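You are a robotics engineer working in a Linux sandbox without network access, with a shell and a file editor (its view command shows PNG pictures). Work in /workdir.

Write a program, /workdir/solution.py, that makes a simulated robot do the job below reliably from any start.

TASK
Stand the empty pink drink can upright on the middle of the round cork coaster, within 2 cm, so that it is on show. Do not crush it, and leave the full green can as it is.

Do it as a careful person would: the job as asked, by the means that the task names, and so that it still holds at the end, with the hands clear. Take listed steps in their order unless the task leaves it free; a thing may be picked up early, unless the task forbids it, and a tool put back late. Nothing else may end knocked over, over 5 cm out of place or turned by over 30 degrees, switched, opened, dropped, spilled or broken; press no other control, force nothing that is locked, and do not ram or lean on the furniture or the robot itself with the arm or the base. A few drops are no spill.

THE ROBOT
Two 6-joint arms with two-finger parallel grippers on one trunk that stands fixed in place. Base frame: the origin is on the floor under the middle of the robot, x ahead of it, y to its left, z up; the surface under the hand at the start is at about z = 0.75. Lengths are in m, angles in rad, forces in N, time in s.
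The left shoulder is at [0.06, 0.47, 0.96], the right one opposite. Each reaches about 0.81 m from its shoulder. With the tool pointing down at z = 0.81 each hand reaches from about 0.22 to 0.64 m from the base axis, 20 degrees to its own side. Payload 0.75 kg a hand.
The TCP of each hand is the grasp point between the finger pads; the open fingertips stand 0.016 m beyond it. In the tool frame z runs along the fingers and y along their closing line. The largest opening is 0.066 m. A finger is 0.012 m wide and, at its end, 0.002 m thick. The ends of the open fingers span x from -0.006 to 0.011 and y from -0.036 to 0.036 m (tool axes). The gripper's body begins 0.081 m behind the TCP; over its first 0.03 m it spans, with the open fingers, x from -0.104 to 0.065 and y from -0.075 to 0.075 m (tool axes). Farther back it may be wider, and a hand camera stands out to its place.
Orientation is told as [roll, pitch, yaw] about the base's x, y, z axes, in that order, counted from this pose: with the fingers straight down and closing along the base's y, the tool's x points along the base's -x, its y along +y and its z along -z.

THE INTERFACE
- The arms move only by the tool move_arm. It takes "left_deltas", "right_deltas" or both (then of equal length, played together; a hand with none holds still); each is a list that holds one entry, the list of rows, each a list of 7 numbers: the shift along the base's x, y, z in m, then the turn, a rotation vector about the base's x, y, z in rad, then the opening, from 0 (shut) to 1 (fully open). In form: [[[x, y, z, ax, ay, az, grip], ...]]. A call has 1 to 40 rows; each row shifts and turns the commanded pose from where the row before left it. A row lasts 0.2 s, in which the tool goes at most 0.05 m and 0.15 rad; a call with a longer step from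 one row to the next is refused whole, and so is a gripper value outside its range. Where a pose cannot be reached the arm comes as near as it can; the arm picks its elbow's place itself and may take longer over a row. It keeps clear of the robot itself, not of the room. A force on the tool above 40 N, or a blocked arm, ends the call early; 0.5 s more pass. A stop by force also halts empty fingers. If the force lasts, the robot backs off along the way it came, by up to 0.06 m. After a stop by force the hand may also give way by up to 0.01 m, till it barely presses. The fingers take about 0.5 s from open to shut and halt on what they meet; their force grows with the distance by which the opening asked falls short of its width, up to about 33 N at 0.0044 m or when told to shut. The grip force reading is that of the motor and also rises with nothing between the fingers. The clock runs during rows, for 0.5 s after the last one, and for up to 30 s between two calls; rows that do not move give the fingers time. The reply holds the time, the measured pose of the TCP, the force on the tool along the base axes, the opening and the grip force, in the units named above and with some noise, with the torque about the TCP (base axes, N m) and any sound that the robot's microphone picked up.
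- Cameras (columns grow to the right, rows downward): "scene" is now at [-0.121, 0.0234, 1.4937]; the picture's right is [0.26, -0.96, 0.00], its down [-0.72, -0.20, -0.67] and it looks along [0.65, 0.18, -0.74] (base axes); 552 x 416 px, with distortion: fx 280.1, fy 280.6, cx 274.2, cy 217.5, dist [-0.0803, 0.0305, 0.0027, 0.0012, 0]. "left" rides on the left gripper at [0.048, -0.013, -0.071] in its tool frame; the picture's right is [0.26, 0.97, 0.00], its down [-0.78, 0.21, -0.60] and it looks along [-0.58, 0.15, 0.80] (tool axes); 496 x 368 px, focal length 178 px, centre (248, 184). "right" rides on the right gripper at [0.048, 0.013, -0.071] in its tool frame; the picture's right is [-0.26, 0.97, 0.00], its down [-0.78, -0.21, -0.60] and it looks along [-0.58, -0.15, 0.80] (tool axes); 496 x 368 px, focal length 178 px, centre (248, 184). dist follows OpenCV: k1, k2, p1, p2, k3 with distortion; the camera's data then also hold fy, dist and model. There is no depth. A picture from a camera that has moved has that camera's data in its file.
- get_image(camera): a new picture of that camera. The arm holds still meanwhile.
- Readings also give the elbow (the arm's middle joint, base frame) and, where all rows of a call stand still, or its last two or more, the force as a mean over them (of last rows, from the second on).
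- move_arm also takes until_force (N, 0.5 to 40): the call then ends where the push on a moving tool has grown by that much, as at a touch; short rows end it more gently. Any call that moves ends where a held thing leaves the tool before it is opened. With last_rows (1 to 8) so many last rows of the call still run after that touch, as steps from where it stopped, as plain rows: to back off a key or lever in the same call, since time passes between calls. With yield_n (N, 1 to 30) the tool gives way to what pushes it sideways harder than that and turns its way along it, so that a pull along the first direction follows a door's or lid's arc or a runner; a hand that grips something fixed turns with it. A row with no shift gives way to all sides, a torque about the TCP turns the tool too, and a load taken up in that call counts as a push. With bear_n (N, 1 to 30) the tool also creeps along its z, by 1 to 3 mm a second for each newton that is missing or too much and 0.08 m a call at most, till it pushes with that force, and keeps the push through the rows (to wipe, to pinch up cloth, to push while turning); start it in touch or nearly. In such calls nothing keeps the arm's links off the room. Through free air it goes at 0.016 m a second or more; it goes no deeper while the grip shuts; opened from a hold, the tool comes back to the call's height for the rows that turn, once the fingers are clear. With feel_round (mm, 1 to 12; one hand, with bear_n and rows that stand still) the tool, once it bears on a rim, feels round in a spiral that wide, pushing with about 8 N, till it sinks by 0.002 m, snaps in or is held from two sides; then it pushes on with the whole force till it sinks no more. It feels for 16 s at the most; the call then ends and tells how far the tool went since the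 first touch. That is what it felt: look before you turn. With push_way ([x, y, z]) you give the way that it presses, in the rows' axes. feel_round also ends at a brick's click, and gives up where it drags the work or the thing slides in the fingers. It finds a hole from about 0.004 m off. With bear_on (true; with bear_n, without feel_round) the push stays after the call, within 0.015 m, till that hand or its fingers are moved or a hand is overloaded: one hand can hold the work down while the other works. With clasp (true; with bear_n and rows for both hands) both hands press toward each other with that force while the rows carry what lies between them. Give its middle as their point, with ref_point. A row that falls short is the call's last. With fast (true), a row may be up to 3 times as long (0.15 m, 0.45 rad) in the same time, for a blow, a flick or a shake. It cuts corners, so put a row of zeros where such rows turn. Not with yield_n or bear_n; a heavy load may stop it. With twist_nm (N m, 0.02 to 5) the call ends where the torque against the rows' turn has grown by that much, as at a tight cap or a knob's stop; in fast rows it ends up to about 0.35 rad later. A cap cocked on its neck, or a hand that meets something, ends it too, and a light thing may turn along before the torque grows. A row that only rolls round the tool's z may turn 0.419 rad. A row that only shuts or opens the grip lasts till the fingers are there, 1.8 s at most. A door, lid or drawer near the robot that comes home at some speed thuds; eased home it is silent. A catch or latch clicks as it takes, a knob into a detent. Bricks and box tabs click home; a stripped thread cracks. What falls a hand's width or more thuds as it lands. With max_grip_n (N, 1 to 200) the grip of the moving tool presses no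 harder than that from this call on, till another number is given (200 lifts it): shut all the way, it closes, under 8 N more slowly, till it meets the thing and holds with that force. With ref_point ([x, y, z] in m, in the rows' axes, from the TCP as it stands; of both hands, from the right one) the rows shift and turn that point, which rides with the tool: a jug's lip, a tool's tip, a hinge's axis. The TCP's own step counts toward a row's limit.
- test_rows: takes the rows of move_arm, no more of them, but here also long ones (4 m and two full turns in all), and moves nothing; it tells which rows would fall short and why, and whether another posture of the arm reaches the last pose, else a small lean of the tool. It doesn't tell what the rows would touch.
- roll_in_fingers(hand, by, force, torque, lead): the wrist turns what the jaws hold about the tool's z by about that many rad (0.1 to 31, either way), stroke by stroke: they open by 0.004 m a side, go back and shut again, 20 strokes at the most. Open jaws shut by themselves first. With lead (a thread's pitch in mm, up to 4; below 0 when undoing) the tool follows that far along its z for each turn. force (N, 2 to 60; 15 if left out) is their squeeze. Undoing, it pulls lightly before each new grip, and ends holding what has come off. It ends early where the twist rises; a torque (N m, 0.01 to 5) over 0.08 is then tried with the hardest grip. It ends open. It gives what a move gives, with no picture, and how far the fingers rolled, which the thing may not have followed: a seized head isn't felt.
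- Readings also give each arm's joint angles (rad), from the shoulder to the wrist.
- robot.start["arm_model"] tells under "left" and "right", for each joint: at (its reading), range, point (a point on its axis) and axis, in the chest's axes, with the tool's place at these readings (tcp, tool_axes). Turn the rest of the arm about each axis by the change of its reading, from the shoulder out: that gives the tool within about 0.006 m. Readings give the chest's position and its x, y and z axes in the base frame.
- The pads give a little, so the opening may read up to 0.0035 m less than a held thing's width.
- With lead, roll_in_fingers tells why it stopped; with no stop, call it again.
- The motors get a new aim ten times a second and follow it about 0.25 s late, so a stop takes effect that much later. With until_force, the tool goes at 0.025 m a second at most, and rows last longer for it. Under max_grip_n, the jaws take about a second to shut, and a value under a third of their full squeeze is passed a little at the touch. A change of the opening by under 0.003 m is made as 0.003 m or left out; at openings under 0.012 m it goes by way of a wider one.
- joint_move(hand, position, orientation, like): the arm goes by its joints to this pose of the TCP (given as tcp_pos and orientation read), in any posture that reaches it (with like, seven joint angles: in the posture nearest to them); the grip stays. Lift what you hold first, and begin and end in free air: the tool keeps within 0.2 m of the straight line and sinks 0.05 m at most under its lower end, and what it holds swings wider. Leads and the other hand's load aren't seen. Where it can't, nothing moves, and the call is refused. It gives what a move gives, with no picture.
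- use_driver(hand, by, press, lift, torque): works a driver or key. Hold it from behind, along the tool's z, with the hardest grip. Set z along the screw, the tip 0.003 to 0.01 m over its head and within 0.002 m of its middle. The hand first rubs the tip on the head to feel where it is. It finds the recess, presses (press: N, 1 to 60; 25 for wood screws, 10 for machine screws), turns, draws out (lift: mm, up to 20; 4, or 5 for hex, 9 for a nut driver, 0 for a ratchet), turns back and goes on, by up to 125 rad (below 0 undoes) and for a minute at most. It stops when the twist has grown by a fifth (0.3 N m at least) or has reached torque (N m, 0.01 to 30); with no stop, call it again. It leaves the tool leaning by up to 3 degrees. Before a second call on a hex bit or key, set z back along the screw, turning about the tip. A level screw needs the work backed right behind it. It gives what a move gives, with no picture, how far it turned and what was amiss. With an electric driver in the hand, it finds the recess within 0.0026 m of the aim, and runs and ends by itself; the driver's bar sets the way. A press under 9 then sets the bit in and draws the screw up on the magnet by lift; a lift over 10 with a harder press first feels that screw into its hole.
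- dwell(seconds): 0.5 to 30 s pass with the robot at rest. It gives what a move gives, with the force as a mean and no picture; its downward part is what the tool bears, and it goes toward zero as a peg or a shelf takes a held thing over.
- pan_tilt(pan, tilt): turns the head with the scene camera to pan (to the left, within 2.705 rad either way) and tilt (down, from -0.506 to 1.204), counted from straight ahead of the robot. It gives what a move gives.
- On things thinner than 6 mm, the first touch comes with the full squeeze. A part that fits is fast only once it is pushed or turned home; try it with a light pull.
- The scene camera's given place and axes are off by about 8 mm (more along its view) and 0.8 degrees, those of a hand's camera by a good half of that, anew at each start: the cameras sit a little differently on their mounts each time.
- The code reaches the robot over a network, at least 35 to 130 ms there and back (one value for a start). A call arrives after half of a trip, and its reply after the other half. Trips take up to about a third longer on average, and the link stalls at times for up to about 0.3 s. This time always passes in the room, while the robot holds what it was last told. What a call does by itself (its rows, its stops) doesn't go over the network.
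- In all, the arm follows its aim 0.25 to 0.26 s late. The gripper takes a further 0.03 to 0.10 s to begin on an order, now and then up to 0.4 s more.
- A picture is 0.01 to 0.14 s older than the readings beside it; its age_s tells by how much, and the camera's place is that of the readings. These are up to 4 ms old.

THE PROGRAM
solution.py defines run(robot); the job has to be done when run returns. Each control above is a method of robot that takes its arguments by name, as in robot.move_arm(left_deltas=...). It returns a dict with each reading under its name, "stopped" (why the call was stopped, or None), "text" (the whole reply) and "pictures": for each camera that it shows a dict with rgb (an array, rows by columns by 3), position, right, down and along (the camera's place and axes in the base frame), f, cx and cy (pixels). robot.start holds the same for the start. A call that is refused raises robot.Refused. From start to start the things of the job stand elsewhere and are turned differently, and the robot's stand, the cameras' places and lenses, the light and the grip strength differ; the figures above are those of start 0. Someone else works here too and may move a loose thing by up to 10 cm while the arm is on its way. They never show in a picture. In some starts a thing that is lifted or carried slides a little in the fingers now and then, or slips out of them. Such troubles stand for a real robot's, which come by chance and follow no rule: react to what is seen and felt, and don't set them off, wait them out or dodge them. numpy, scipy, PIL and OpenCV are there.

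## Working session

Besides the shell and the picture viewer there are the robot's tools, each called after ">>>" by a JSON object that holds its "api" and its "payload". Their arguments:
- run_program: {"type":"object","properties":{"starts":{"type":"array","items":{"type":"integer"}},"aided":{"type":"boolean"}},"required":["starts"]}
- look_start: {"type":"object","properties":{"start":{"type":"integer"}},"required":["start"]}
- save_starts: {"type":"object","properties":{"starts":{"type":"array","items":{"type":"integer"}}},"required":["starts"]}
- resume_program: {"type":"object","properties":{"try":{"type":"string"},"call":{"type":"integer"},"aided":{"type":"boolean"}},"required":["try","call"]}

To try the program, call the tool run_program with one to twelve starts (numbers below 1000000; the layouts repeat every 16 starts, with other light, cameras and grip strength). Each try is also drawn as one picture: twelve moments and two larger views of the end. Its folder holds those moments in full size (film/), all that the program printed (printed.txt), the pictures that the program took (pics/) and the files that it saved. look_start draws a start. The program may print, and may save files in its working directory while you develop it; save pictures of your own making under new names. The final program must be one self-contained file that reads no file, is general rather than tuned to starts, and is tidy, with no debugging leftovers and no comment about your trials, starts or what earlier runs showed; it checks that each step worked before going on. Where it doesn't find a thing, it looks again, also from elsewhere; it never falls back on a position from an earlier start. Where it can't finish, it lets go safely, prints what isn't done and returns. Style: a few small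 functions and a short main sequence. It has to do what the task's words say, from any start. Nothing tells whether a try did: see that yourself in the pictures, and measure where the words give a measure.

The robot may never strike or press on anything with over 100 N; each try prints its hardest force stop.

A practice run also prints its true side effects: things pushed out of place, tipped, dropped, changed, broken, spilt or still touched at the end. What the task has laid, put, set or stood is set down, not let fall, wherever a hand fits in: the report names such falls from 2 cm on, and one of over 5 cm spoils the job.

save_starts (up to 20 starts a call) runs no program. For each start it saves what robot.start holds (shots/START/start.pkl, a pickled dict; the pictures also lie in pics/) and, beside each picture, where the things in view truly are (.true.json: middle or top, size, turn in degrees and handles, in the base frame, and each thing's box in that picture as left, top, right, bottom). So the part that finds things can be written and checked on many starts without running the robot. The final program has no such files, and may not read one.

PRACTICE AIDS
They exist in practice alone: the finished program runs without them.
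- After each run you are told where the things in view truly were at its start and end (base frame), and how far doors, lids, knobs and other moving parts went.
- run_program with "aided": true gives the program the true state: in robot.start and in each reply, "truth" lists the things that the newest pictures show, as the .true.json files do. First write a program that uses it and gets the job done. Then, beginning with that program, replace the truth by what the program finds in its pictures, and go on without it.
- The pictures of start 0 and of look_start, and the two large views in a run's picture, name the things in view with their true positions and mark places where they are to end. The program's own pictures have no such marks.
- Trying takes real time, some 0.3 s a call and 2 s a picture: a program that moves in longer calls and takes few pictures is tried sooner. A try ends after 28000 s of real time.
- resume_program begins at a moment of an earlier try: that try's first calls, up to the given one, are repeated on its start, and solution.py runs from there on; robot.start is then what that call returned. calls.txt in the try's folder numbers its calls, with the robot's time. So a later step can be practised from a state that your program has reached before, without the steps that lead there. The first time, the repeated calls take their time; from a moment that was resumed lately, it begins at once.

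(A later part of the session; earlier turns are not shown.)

>>> {"api": "run_program", "payload": {"starts": [1016,1017,1018,1019,1020,1021,1022,1023], "aided": false}}

```text
start 1016: the program ran to its end; ended at 80 s after 70 calls; force stops 0; side effects: none; picture: runs/034_start1016/film.png
truly, at the start (base frame, m): empty drink can middle [0.36, 0.046, 0.807], turned -170.0 degrees; coaster top [0.472, 0.247, 0.756], turned -19.0 degrees; coaster middle [0.472, 0.247, 0.753], turned -19.0 degrees; blue phone middle [0.622, 0.305, 0.754], turned 11.0 degrees; drink can middle [0.465, -0.155, 0.807], turned -90.0 degrees; buckle watch strap middle [0.623, 0.168, 0.752], turned to 0.9 degrees (shut -20.0, open 75.0); blue pencil middle [0.629, 0.599, 0.819], turned -86.0 degrees; yellow pencil middle [0.642, 0.598, 0.828], turned -86.0 degrees; pen pot middle [0.628, 0.585, 0.799], turned -90.0 degrees; smart watch middle [0.625, 0.115, 0.755], turned 2.0 degrees; desk lamp middle [0.546, 0.692, 0.955], turned 85.0 degrees; pen middle [0.583, 0.05, 0.755], turned -88.0 degrees; earbud case lid middle [0.605, -0.1, 0.771], turned to -0.0 degrees (shut 0.0, open 105.0); long watch strap middle [0.627, 0.05, 0.752], turned to 0.8 degrees (shut -20.0, open 75.0); earbud case middle [0.605, -0.1, 0.758], turned -98.0 degrees
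truly, at the end (base frame, m): empty drink can middle [0.472, 0.247, 0.813], turned -159.0 degrees; coaster top [0.472, 0.246, 0.756], turned -20.0 degrees; socket block switch middle [0.378, -0.65, 0.791], turned to 7.0 degrees (shut -7.0, open 7.0); coaster middle [0.472, 0.246, 0.753], turned -20.0 degrees; drink can middle [0.465, -0.155, 0.807], turned -90.0 degrees; desk lamp middle [0.546, 0.692, 0.955], turned 85.0 degrees; mouse dock plug middle [0.534, -0.65, 0.805], turned -90.0 degrees; paint brush middle [0.617, -0.315, 0.758], turned -99.0 degrees; mouse dock lead middle [0.603, -0.557, 0.763]; blue phone middle [0.622, 0.305, 0.754], turned 11.0 degrees; blue pencil middle [0.629, 0.599, 0.819], turned -86.0 degrees; yellow pencil middle [0.642, 0.598, 0.828], turned -86.0 degrees; pen pot middle [0.628, 0.585, 0.799], turned -90.0 degrees
truly, parts that move: buckle watch strap turns from -20 (shut) to 75 (open) degrees: 0.9 at the start, 0.9 to 0.9 on the way, 0.9 at the end; earbud case lid turns from 0 (shut) to 105 (open) degrees: -0 at the start, -0 to -0 on the way, -0 at the end; long watch strap turns from -20 (shut) to 75 (open) degrees: 0.8 at the start, 0.8 to 0.8 on the way, 0.8 at the end; socket block switch turns from -7 (shut) to 7 (open) degrees: 7 at the start, 7 to 7 on the way, 7 at the end; control key slides from 0 (shut) to 4 (open) mm: -0 at the start, -0 to -0 on the way, -0 at the end; system key slides from 0 (shut) to 4 (open) mm: -0 at the start, -0 to -0 on the way, -0 at the end; alt key slides from 0 (shut) to 4 (open) mm: -0 at the start, -0 to -0 on the way, -0 at the end; shift key slides from 0 (shut) to 4 (open) mm: -0 at the start, -0 to -0 on the way, -0 at the end
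The pink can stands on the middle of the coaster.

start 1017: the program ran to its end; ended at 70 s after 65 calls; force stops 0; side effects: none; picture: runs/034_start1017/film.png
truly, at the start (base frame, m): empty drink can middle [0.297, -0.039, 0.807], turned 92.0 degrees; coaster top [0.365, 0.201, 0.756], turned -10.0 degrees; coaster middle [0.365, 0.201, 0.753], turned -10.0 degrees; blue phone middle [0.572, 0.255, 0.754], turned 11.0 degrees; drink can middle [0.415, -0.169, 0.807], turned -90.0 degrees; buckle watch strap middle [0.573, 0.118, 0.752], turned to 0.9 degrees (shut -20.0, open 75.0); yellow pencil middle [0.592, 0.548, 0.828], turned -86.0 degrees; blue pencil middle [0.579, 0.549, 0.819], turned -86.0 degrees; pen pot middle [0.578, 0.535, 0.799], turned -90.0 degrees; smart watch middle [0.575, 0.065, 0.755], turned 2.0 degrees; desk lamp middle [0.496, 0.642, 0.955], turned 85.0 degrees; pen middle [0.533, 0.0, 0.755], turned -88.0 degrees; earbud case lid middle [0.555, -0.15, 0.771], turned to -0.0 degrees (shut 0.0, open 105.0); long watch strap middle [0.577, 0.0, 0.752], turned to 0.8 degrees (shut -20.0, open 75.0); earbud case middle [0.555, -0.15, 0.758], turned -98.0 degrees; phone charging disc middle [0.797, 0.105, 0.881], turned to -0.0 degrees (shut 0.0, open 73.0)
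truly, at the end (base frame, m): empty drink can middle [0.366, 0.201, 0.813], turned 114.0 degrees; drink can middle [0.415, -0.169, 0.807], turned -90.0 degrees; coaster middle [0.366, 0.202, 0.753], turned -10.0 degrees; desk lamp middle [0.496, 0.642, 0.955], turned 85.0 degrees; paint brush middle [0.567, -0.365, 0.758], turned -99.0 degrees; socket block switch middle [0.328, -0.7, 0.791], turned to 7.0 degrees (shut -7.0, open 7.0); yellow pencil middle [0.592, 0.548, 0.828], turned -86.0 degrees; pen pot middle [0.578, 0.535, 0.799], turned -90.0 degrees; blue phone middle [0.572, 0.255, 0.754], turned 11.0 degrees; red usb stick middle [0.565, -0.226, 0.754], turned 45.0 degrees; mouse dock plug middle [0.484, -0.7, 0.805], turned -90.0 degrees; mouse dock lead middle [0.553, -0.607, 0.763]; earbud case lid middle [0.555, -0.15, 0.771], turned to -0.0 degrees (shut 0.0, open 105.0); second control key middle [0.648, -0.309, 0.776], slid to -0.0 (shut 0.0, open 0.004); earbud case middle [0.555, -0.15, 0.758], turned -98.0 degrees; menu key middle [0.649, -0.285, 0.776], slid to -0.0 (shut 0.0, open 0.004)
truly, parts that move: buckle watch strap turns from -20 (shut) to 75 (open) degrees: 0.9 at the start, 0.9 to 0.9 on the way, 0.9 at the end; earbud case lid turns from 0 (shut) to 105 (open) degrees: -0 at the start, -0 to -0 on the way, -0 at the end; long watch strap turns from -20 (shut) to 75 (open) degrees: 0.8 at the start, 0.8 to 0.8 on the way, 0.8 at the end; phone charging disc turns from 0 (shut) to 73 (open) degrees: -0 at the start, -0 to -0 on the way, -0 at the end; desk lamp switch slides from 0 (shut) to 2 (open) mm: -0 at the start, -0 to -0 on the way, -0 at the end; socket block switch turns from -7 (shut) to 7 (open) degrees: 7 at the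 start, 7 to 7 on the way, 7 at the end; second control key slides from 0 (shut) to 4 (open) mm: -0 at the start, -0 to -0 on the way, -0 at the end; control key slides from 0 (shut) to 4 (open) mm: -0 at the start, -0 to -0 on the way, -0 at the end
The pink can stands on the middle of the coaster.

start 1018: the program ran to its end; ended at 76 s after 65 calls; force stops 0; side effects: none; picture: runs/034_start1018/film.png
truly, at the start (base frame, m): empty drink can middle [0.556, -0.103, 0.807], turned 77.0 degrees; coaster top [0.43, 0.061, 0.756], turned 35.0 degrees; drink can middle [0.467, -0.25, 0.807], turned -90.0 degrees; coaster middle [0.43, 0.061, 0.753], turned 35.0 degrees; earbud case lid middle [0.655, -0.1, 0.771], turned to -0.0 degrees (shut 0.0, open 105.0); red usb stick middle [0.665, -0.176, 0.754], turned 45.0 degrees; earbud case middle [0.655, -0.1, 0.758], turned -98.0 degrees; paint brush middle [0.667, -0.315, 0.758], turned -99.0 degrees; pen middle [0.633, 0.05, 0.755], turned -88.0 degrees; function key middle [0.75, -0.212, 0.776], slid to -0.0 (shut 0.0, open 0.004); menu key middle [0.749, -0.236, 0.776], slid to -0.0 (shut 0.0, open 0.004); second alt key middle [0.751, -0.188, 0.776], slid to -0.0 (shut 0.0, open 0.004); second control key middle [0.748, -0.259, 0.776], slid to -0.0 (shut 0.0, open 0.004)
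truly, at the end (base frame, m): empty drink can middle [0.429, 0.062, 0.813], turned 100.0 degrees; coaster top [0.431, 0.062, 0.756], turned 35.0 degrees; drink can middle [0.467, -0.25, 0.807], turned -90.0 degrees; socket block switch middle [0.428, -0.65, 0.791], turned to 7.0 degrees (shut -7.0, open 7.0); desk lamp middle [0.596, 0.692, 0.955], turned 85.0 degrees; mouse dock plug middle [0.584, -0.65, 0.805], turned -90.0 degrees; coaster middle [0.431, 0.062, 0.753], turned 35.0 degrees
truly, parts that move: earbud case lid turns from 0 (shut) to 105 (open) degrees: -0 at the start, -0 to -0 on the way, -0 at the end; function key slides from 0 (shut) to 4 (open) mm: -0 at the start, -0 to -0 on the way, -0 at the end; menu key slides from 0 (shut) to 4 (open) mm: -0 at the start, -0 to -0 on the way, -0 at the end; second alt key slides from 0 (shut) to 4 (open) mm: -0 at the start, -0 to -0 on the way, -0 at the end; second control key slides from 0 (shut) to 4 (open) mm: -0 at the start, -0 to -0 on the way, -0 at the end; socket block switch turns from -7 (shut) to 7 (open) degrees: 7 at the start, 7 to 7 on the way, 7 at the end; space bar slides from 0 (shut) to 4 (open) mm: -0 at the start, -0 to -0 on the way, -0 at the end; alt key slides from 0 (shut) to 4 (open) mm: -0 at the start, -0 to -0 on the way, -0 at the end
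The pink can stands on the middle of the coaster.

start 1019: the program ran to its end; ended at 135 s after 119 calls; force stops 0; side effects: none; picture: runs/034_start1019/film.png
truly, at the start (base frame, m): empty drink can middle [0.477, -0.102, 0.807], turned 23.0 degrees; coaster top [0.482, 0.076, 0.756], turned 76.0 degrees; drink can middle [0.465, -0.235, 0.807], turned -90.0 degrees; earbud case lid middle [0.605, -0.15, 0.771], turned to -0.0 degrees (shut 0.0, open 105.0); earbud case middle [0.605, -0.15, 0.758], turned -98.0 degrees; red usb stick middle [0.615, -0.226, 0.754], turned 45.0 degrees; pen middle [0.583, 0.0, 0.755], turned -88.0 degrees; coaster middle [0.482, 0.076, 0.753], turned 76.0 degrees; paint brush middle [0.617, -0.365, 0.758], turned -99.0 degrees; space bar middle [0.704, -0.167, 0.776], slid to -0.0 (shut 0.0, open 0.004); long watch strap middle [0.627, 0.0, 0.752], turned to 0.8 degrees (shut -20.0, open 75.0); second alt key middle [0.701, -0.238, 0.776], slid to -0.0 (shut 0.0, open 0.004); function key middle [0.7, -0.262, 0.776], slid to -0.0 (shut 0.0, open 0.004); menu key middle [0.699, -0.286, 0.776], slid to -0.0 (shut 0.0, open 0.004); alt key middle [0.707, -0.095, 0.776], slid to -0.0 (shut 0.0, open 0.004); letter n key middle [0.722, -0.184, 0.776], slid to -0.0 (shut 0.0, open 0.004)
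truly, at the end (base frame, m): empty drink can middle [0.477, 0.073, 0.813], turned 27.0 degrees; drink can middle [0.465, -0.235, 0.807], turned -90.0 degrees; desk lamp middle [0.546, 0.642, 0.955], turned 85.0 degrees; socket block switch middle [0.378, -0.7, 0.791], turned to 7.0 degrees (shut -7.0, open 7.0); blue pencil middle [0.629, 0.549, 0.819], turned -86.0 degrees; yellow pencil middle [0.642, 0.548, 0.828], turned -86.0 degrees; paint brush middle [0.617, -0.365, 0.758], turned -99.0 degrees; pen pot middle [0.628, 0.535, 0.799], turned -90.0 degrees; mouse dock plug middle [0.534, -0.7, 0.805], turned -90.0 degrees; blue phone middle [0.622, 0.255, 0.754], turned 11.0 degrees
truly, parts that move: earbud case lid turns from 0 (shut) to 105 (open) degrees: -0 at the start, -0 to -0 on the way, -0 at the end; space bar slides from 0 (shut) to 4 (open) mm: -0 at the start, -0 to -0 on the way, -0 at the end; long watch strap turns from -20 (shut) to 75 (open) degrees: 0.8 at the start, 0.8 to 0.8 on the way, 0.8 at the end; second alt key slides from 0 (shut) to 4 (open) mm: -0 at the start, -0 to -0 on the way, -0 at the end; function key slides from 0 (shut) to 4 (open) mm: -0 at the start, -0 to -0 on the way, -0 at the end; menu key slides from 0 (shut) to 4 (open) mm: -0 at the start, -0 to -0 on the way, -0 at the end; alt key slides from 0 (shut) to 4 (open) mm: -0 at the start, -0 to -0 on the way, -0 at the end; letter n key slides from 0 (shut) to 4 (open) mm: -0 at the start, -0 to -0 on the way, -0 at the end
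The pink can stands on the middle of the coaster.

start 1020: the program ran to its end; ended at 106 s after 89 calls; force stops 0; side effects: none; picture: runs/034_start1020/film.png
truly, at the start (base frame, m): empty drink can middle [0.369, 0.076, 0.807], turned -82.0 degrees; coaster top [0.34, 0.202, 0.756], turned 128.0 degrees; drink can middle [0.415, -0.089, 0.807], turned -90.0 degrees; coaster middle [0.34, 0.202, 0.753], turned 128.0 degrees; pen middle [0.533, 0.05, 0.755], turned -88.0 degrees; earbud case lid middle [0.555, -0.1, 0.771], turned to -0.0 degrees (shut 0.0, open 105.0); earbud case middle [0.555, -0.1, 0.758], turned -98.0 degrees; long watch strap middle [0.577, 0.05, 0.752], turned to 0.8 degrees (shut -20.0, open 75.0); desk lamp middle [0.496, 0.692, 0.955], turned 85.0 degrees; smart watch middle [0.575, 0.115, 0.755], turned 2.0 degrees; red usb stick middle [0.565, -0.176, 0.754], turned 45.0 degrees; blue phone middle [0.572, 0.305, 0.754], turned 11.0 degrees; blue pencil middle [0.579, 0.599, 0.819], turned -86.0 degrees; yellow pencil middle [0.592, 0.598, 0.828], turned -86.0 degrees; pen pot middle [0.578, 0.585, 0.799], turned -90.0 degrees; buckle watch strap middle [0.573, 0.168, 0.752], turned to 0.9 degrees (shut -20.0, open 75.0)
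truly, at the end (base frame, m): empty drink can middle [0.34, 0.202, 0.813], turned -72.0 degrees; coaster middle [0.341, 0.203, 0.753], turned 129.0 degrees; socket block switch middle [0.328, -0.65, 0.791], turned to 7.0 degrees (shut -7.0, open 7.0); desk lamp middle [0.496, 0.692, 0.955], turned 85.0 degrees; mouse dock plug middle [0.484, -0.65, 0.805], turned -90.0 degrees; paint brush middle [0.567, -0.315, 0.758], turned -99.0 degrees; blue phone middle [0.572, 0.305, 0.754], turned 11.0 degrees; drink can middle [0.415, -0.089, 0.807], turned -90.0 degrees; mouse dock lead middle [0.553, -0.557, 0.763]; pen pot middle [0.578, 0.585, 0.799], turned -90.0 degrees; red usb stick middle [0.565, -0.176, 0.754], turned 45.0 degrees; buckle watch strap middle [0.573, 0.168, 0.752], turned to 0.9 degrees (shut -20.0, open 75.0)
truly, parts that move: earbud case lid turns from 0 (shut) to 105 (open) degrees: -0 at the start, -0 to -0 on the way, -0 at the end; long watch strap turns from -20 (shut) to 75 (open) degrees: 0.8 at the start, 0.8 to 0.8 on the way, 0.8 at the end; buckle watch strap turns from -20 (shut) to 75 (open) degrees: 0.9 at the start, 0.9 to 0.9 on the way, 0.9 at the end; socket block switch turns from -7 (shut) to 7 (open) degrees: 7 at the start, 7 to 7 on the way, 7 at the end; desk lamp switch slides from 0 (shut) to 2 (open) mm: -0 at the start, -0 to -0 on the way, -0 at the end; second control key slides from 0 (shut) to 4 (open) mm: -0 at the start, -0 to -0 on the way, -0 at the end; control key slides from 0 (shut) to 4 (open) mm: -0 at the start, -0 to -0 on the way, -0 at the end; system key slides from 0 (shut) to 4 (open) mm: -0 at the start, -0 to -0 on the way, -0 at the end
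The pink can stands on the middle of the coaster.

start 1021: the program ran to its end; ended at 145 s after 118 calls; force stops 0; side effects: none; picture: runs/034_start1021/film.png
truly, at the start (base frame, m): empty drink can middle [0.424, -0.131, 0.807], turned 67.0 degrees; coaster top [0.474, 0.087, 0.756], turned 12.0 degrees; drink can middle [0.514, -0.2, 0.807], turned -90.0 degrees; coaster middle [0.474, 0.087, 0.753], turned 12.0 degrees; pen middle [0.583, 0.1, 0.755], turned -88.0 degrees; earbud case lid middle [0.605, -0.05, 0.771], turned to -0.0 degrees (shut 0.0, open 105.0); earbud case middle [0.605, -0.05, 0.758], turned -98.0 degrees; red usb stick middle [0.615, -0.126, 0.754], turned 45.0 degrees; smart watch middle [0.625, 0.165, 0.755], turned 2.0 degrees; long watch strap middle [0.627, 0.1, 0.752], turned to 0.8 degrees (shut -20.0, open 75.0); paint brush middle [0.617, -0.265, 0.758], turned -99.0 degrees; buckle watch strap middle [0.623, 0.218, 0.752], turned to 0.9 degrees (shut -20.0, open 75.0)
truly, at the end (base frame, m): empty drink can middle [0.475, 0.088, 0.813], turned 86.0 degrees; coaster top [0.474, 0.087, 0.756], turned 12.0 degrees; socket block switch middle [0.378, -0.6, 0.791], turned to 7.0 degrees (shut -7.0, open 7.0); drink can middle [0.514, -0.2, 0.807], turned -90.0 degrees; mouse dock plug middle [0.534, -0.6, 0.805], turned -90.0 degrees; mouse dock lead middle [0.603, -0.507, 0.763]; blue phone middle [0.622, 0.355, 0.754], turned 11.0 degrees; paint brush middle [0.617, -0.265, 0.758], turned -99.0 degrees; desk lamp middle [0.546, 0.742, 0.955], turned 85.0 degrees
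truly, parts that move: earbud case lid turns from 0 (shut) to 105 (open) degrees: -0 at the start, -0 to -0 on the way, -0 at the end; long watch strap turns from -20 (shut) to 75 (open) degrees: 0.8 at the start, 0.8 to 0.8 on the way, 0.8 at the end; buckle watch strap turns from -20 (shut) to 75 (open) degrees: 0.9 at the start, 0.9 to 0.9 on the way, 0.9 at the end; socket block switch turns from -7 (shut) to 7 (open) degrees: 7 at the start, 7 to 7 on the way, 7 at the end; function key slides from 0 (shut) to 4 (open) mm: -0 at the start, -0 to -0 on the way, -0 at the end; second alt key slides from 0 (shut) to 4 (open) mm: -0 at the start, -0 to -0 on the way, -0 at the end; menu key slides from 0 (shut) to 4 (open) mm: -0 at the start, -0 to -0 on the way, -0 at the end; second control key slides from 0 (shut) to 4 (open) mm: -0 at the start, -0 to -0 on the way, -0 at the end
The pink can stands on the middle of the coaster.

start 1022: the program ran to its end; ended at 78 s after 67 calls; force stops 0; side effects: none; picture: runs/034_start1022/film.png
truly, at the start (base frame, m): empty drink can middle [0.382, 0.092, 0.807], turned -73.0 degrees; coaster top [0.398, 0.222, 0.756], turned 4.0 degrees; drink can middle [0.415, -0.17, 0.807], turned -90.0 degrees; pen middle [0.533, 0.0, 0.755], turned -88.0 degrees; desk lamp middle [0.496, 0.642, 0.955], turned 85.0 degrees; blue pencil middle [0.579, 0.549, 0.819], turned -86.0 degrees; yellow pencil middle [0.592, 0.548, 0.828], turned -86.0 degrees; earbud case lid middle [0.555, -0.15, 0.771], turned to -0.0 degrees (shut 0.0, open 105.0); long watch strap middle [0.577, 0.0, 0.752], turned to 0.8 degrees (shut -20.0, open 75.0); earbud case middle [0.555, -0.15, 0.758], turned -98.0 degrees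; smart watch middle [0.575, 0.065, 0.755], turned 2.0 degrees; pen pot middle [0.578, 0.535, 0.799], turned -90.0 degrees; coaster middle [0.398, 0.222, 0.753], turned 4.0 degrees; buckle watch strap middle [0.573, 0.118, 0.752], turned to 0.9 degrees (shut -20.0, open 75.0); control key middle [0.659, -0.048, 0.776], slid to -0.0 (shut 0.0, open 0.004); red usb stick middle [0.565, -0.226, 0.754], turned 45.0 degrees
truly, at the end (base frame, m): empty drink can middle [0.398, 0.222, 0.813], turned -43.0 degrees; drink can middle [0.415, -0.17, 0.807], turned -90.0 degrees; coaster middle [0.398, 0.222, 0.753], turned 4.0 degrees; desk lamp middle [0.496, 0.642, 0.955], turned 85.0 degrees; paint brush middle [0.567, -0.365, 0.758], turned -99.0 degrees; socket block switch middle [0.328, -0.7, 0.791], turned to 7.0 degrees (shut -7.0, open 7.0); blue pencil middle [0.579, 0.549, 0.819], turned -86.0 degrees; yellow pencil middle [0.592, 0.548, 0.828], turned -86.0 degrees; pen pot middle [0.578, 0.535, 0.799], turned -90.0 degrees; blue phone middle [0.572, 0.255, 0.754], turned 11.0 degrees; red usb stick middle [0.565, -0.226, 0.754], turned 45.0 degrees; mouse dock plug middle [0.484, -0.7, 0.805], turned -90.0 degrees; mouse dock lead middle [0.553, -0.607, 0.763]; earbud case lid middle [0.555, -0.15, 0.771], turned to -0.0 degrees (shut 0.0, open 105.0); second control key middle [0.648, -0.309, 0.776], slid to -0.0 (shut 0.0, open 0.004); earbud case middle [0.555, -0.15, 0.758], turned -98.0 degrees
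truly, parts that move: earbud case lid turns from 0 (shut) to 105 (open) degrees: -0 at the start, -0 to -0 on the way, -0 at the end; long watch strap turns from -20 (shut) to 75 (open) degrees: 0.8 at the start, 0.8 to 0.8 on the way, 0.8 at the end; buckle watch strap turns from -20 (shut) to 75 (open) degrees: 0.9 at the start, 0.9 to 0.9 on the way, 0.9 at the end; control key slides from 0 (shut) to 4 (open) mm: -0 at the start, -0 to -0 on the way, -0 at the end; system key slides from 0 (shut) to 4 (open) mm: -0 at the start, -0 to -0 on the way, -0 at the end; alt key slides from 0 (shut) to 4 (open) mm: -0 at the start, -0 to -0 on the way, -0 at the end; desk lamp switch slides from 0 (shut) to 2 (open) mm: -0 at the start, -0 to -0 on the way, -0 at the end; second control key slides from 0 (shut) to 4 (open) mm: -0 at the start, -0 to -0 on the way, -0 at the end
The pink can stands on the middle of the coaster.

start 1023: the program ran to its end; ended at 68 s after 64 calls; force stops 0; side effects: none; picture: runs/034_start1023/film.png
truly, at the start (base frame, m): empty drink can middle [0.372, 0.102, 0.807], turned 106.0 degrees; coaster top [0.436, 0.34, 0.756], turned 14.0 degrees; drink can middle [0.415, -0.143, 0.807], turned -90.0 degrees; earbud case lid middle [0.555, -0.05, 0.771], turned to -0.0 degrees (shut 0.0, open 105.0); earbud case middle [0.555, -0.05, 0.758], turned -98.0 degrees; pen middle [0.533, 0.1, 0.755], turned -88.0 degrees; coaster middle [0.436, 0.34, 0.753], turned 14.0 degrees; desk lamp middle [0.496, 0.742, 0.955], turned 85.0 degrees; red usb stick middle [0.565, -0.126, 0.754], turned 45.0 degrees; long watch strap middle [0.577, 0.1, 0.752], turned to 0.8 degrees (shut -20.0, open 75.0); blue pencil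 middle [0.579, 0.649, 0.819], turned -86.0 degrees; yellow pencil middle [0.592, 0.648, 0.828], turned -86.0 degrees; pen pot middle [0.578, 0.635, 0.799], turned -90.0 degrees; smart watch middle [0.575, 0.165, 0.755], turned 2.0 degrees; blue phone middle [0.572, 0.355, 0.754], turned 11.0 degrees; alt key middle [0.657, 0.005, 0.776], slid to -0.0 (shut 0.0, open 0.004)
truly, at the end (base frame, m): empty drink can middle [0.437, 0.336, 0.813], turned 135.0 degrees; coaster top [0.437, 0.34, 0.756], turned 15.0 degrees; socket block switch middle [0.328, -0.6, 0.791], turned to 7.0 degrees (shut -7.0, open 7.0); coaster middle [0.437, 0.34, 0.753], turned 15.0 degrees; mouse dock plug middle [0.484, -0.6, 0.805], turned -90.0 degrees; drink can middle [0.415, -0.143, 0.807], turned -90.0 degrees; mouse dock lead middle [0.553, -0.507, 0.763]; blue phone middle [0.572, 0.355, 0.754], turned 11.0 degrees; paint brush middle [0.567, -0.265, 0.758], turned -99.0 degrees; desk lamp middle [0.496, 0.742, 0.955], turned 85.0 degrees; buckle watch strap middle [0.573, 0.218, 0.752], turned to 0.9 degrees (shut -20.0, open 75.0); blue pencil middle [0.579, 0.649, 0.819], turned -86.0 degrees; yellow pencil middle [0.592, 0.648, 0.828], turned -86.0 degrees; pen pot middle [0.578, 0.635, 0.799], turned -90.0 degrees; smart watch middle [0.575, 0.165, 0.755], turned 2.0 degrees
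truly, parts that move: earbud case lid turns from 0 (shut) to 105 (open) degrees: -0 at the start, -0 to -0 on the way, -0 at the end; long watch strap turns from -20 (shut) to 75 (open) degrees: 0.8 at the start, 0.8 to 0.8 on the way, 0.8 at the end; alt key slides from 0 (shut) to 4 (open) mm: -0 at the start, -0 to -0 on the way, -0 at the end; space bar slides from 0 (shut) to 4 (open) mm: -0 at the start, -0 to -0 on the way, -0 at the end; system key slides from 0 (shut) to 4 (open) mm: -0 at the start, -0 to -0 on the way, -0 at the end; control key slides from 0 (shut) to 4 (open) mm: -0 at the start, -0 to -0 on the way, -0 at the end; buckle watch strap turns from -20 (shut) to 75 (open) degrees: 0.9 at the start, 0.9 to 0.9 on the way, 0.9 at the end; socket block switch turns from -7 (shut) to 7 (open) degrees: 7 at the start, 7 to 7 on the way, 7 at the end
The pink can stands on the middle of the coaster.
```

View /workdir/runs/033_start1013/film.png

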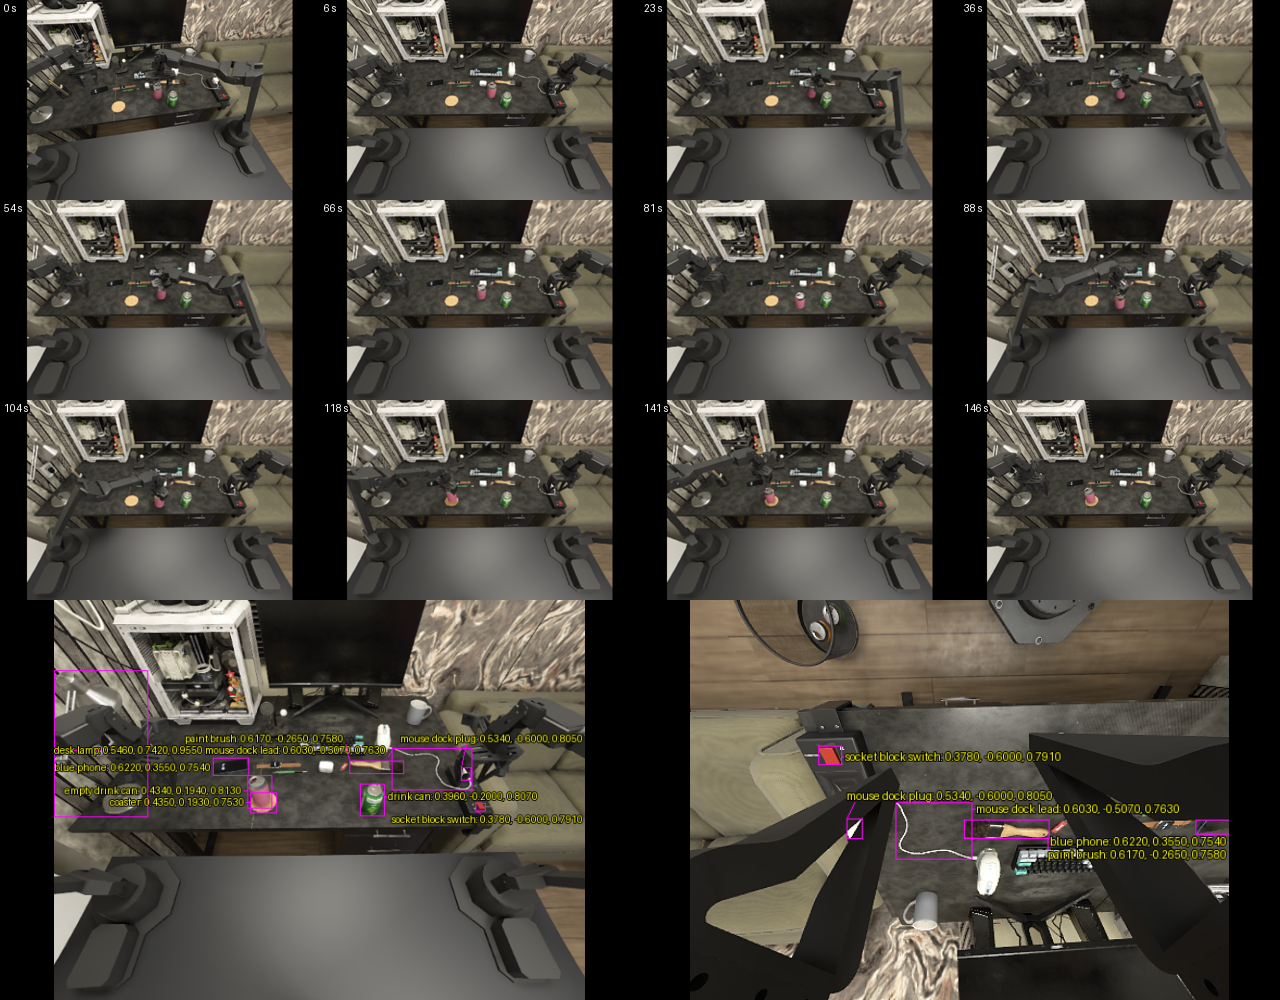

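```bash
cd /workdir && md5sum solution.py && wc -l solution.py && ls runs | tail -20 && cat runs/034_start1020/printed.txt | head -30 && cat runs/034_start1020/calls.txt | cut -c1-150 | head -100
```

```text
3a92be9f0af8aeedf960f2e2947475a9  solution.py
549 solution.py
031_start191
032_start109
032_start122
032_start203
033_start1008
033_start1009
033_start1010
033_start1011
033_start1012
033_start1013
033_start1014
033_start1015
034_start1016
034_start1017
034_start1018
034_start1019
034_start1020
034_start1021
034_start1022
034_start1023
The pink can stands on the middle of the coaster.
1 1.8 s move_arm
2 5.2 s move_arm
3 6.3 s pan_tilt
4 6.5 s get_image
5 9.8 s move_arm
6 9.9 s get_image
7 13.5 s move_arm
8 14.9 s move_arm
9 17.7 s move_arm
10 18.8 s pan_tilt
11 18.9 s get_image
12 22.3 s move_arm
13 22.4 s get_image
14 23.9 s move_arm
15 24.0 s get_image
16 27.5 s move_arm
17 28.9 s move_arm
18 31.9 s move_arm
19 33.0 s pan_tilt
20 33.1 s get_image
21 37.1 s move_arm
22 37.2 s get_image
23 38.7 s move_arm
24 38.8 s get_image
25 41.1 s move_arm
26 41.2 s get_image
27 42.5 s move_arm
28 42.6 s get_image
29 44.5 s move_arm
30 45.7 s move_arm
31 45.8 s get_image
32 47.9 s move_arm
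33 48.0 s get_image
34 50.4 s move_arm
35 50.5 s get_image
36 52.0 s move_arm
37 53.0 s move_arm
38 53.1 s get_image
39 54.4 s move_arm
40 55.6 s move_arm
41 56.6 s move_arm
42 56.7 s get_image
43 58.3 s move_arm
44 58.4 s get_image
45 59.9 s move_arm
46 60.0 s get_image
47 61.7 s move_arm
48 61.8 s get_image
49 63.4 s move_arm
50 63.5 s get_image
51 65.3 s move_arm
52 65.4 s get_image
53 67.2 s move_arm
54 67.3 s get_image
55 68.9 s move_arm
56 69.0 s get_image
57 70.7 s move_arm
58 72.2 s move_arm
59 72.3 s get_image
60 74.1 s move_arm
61 75.3 s move_arm
62 75.5 s get_image
63 76.5 s move_arm
64 77.6 s move_arm
65 78.6 s move_arm
66 79.6 s move_arm
67 80.6 s move_arm
68 81.6 s move_arm
69 82.6 s move_arm
70 83.6 s move_arm
71 84.9 s move_arm
72 85.9 s move_arm
73 86.9 s move_arm
74 87.9 s move_arm
75 89.5 s move_arm
76 91.1 s move_arm
77 92.3 s move_arm
78 92.4 s get_image
79 94.3 s move_arm
80 94.4 s get_image
81 96.3 s move_arm
82 96.4 s get_image
83 98.2 s move_arm
84 98.3 s get_image
85 101.8 s move_arm
86 102.8 s move_arm
87 105.0 s move_arm
88 106.1 s pan_tilt
89 106.2 s get_image
```

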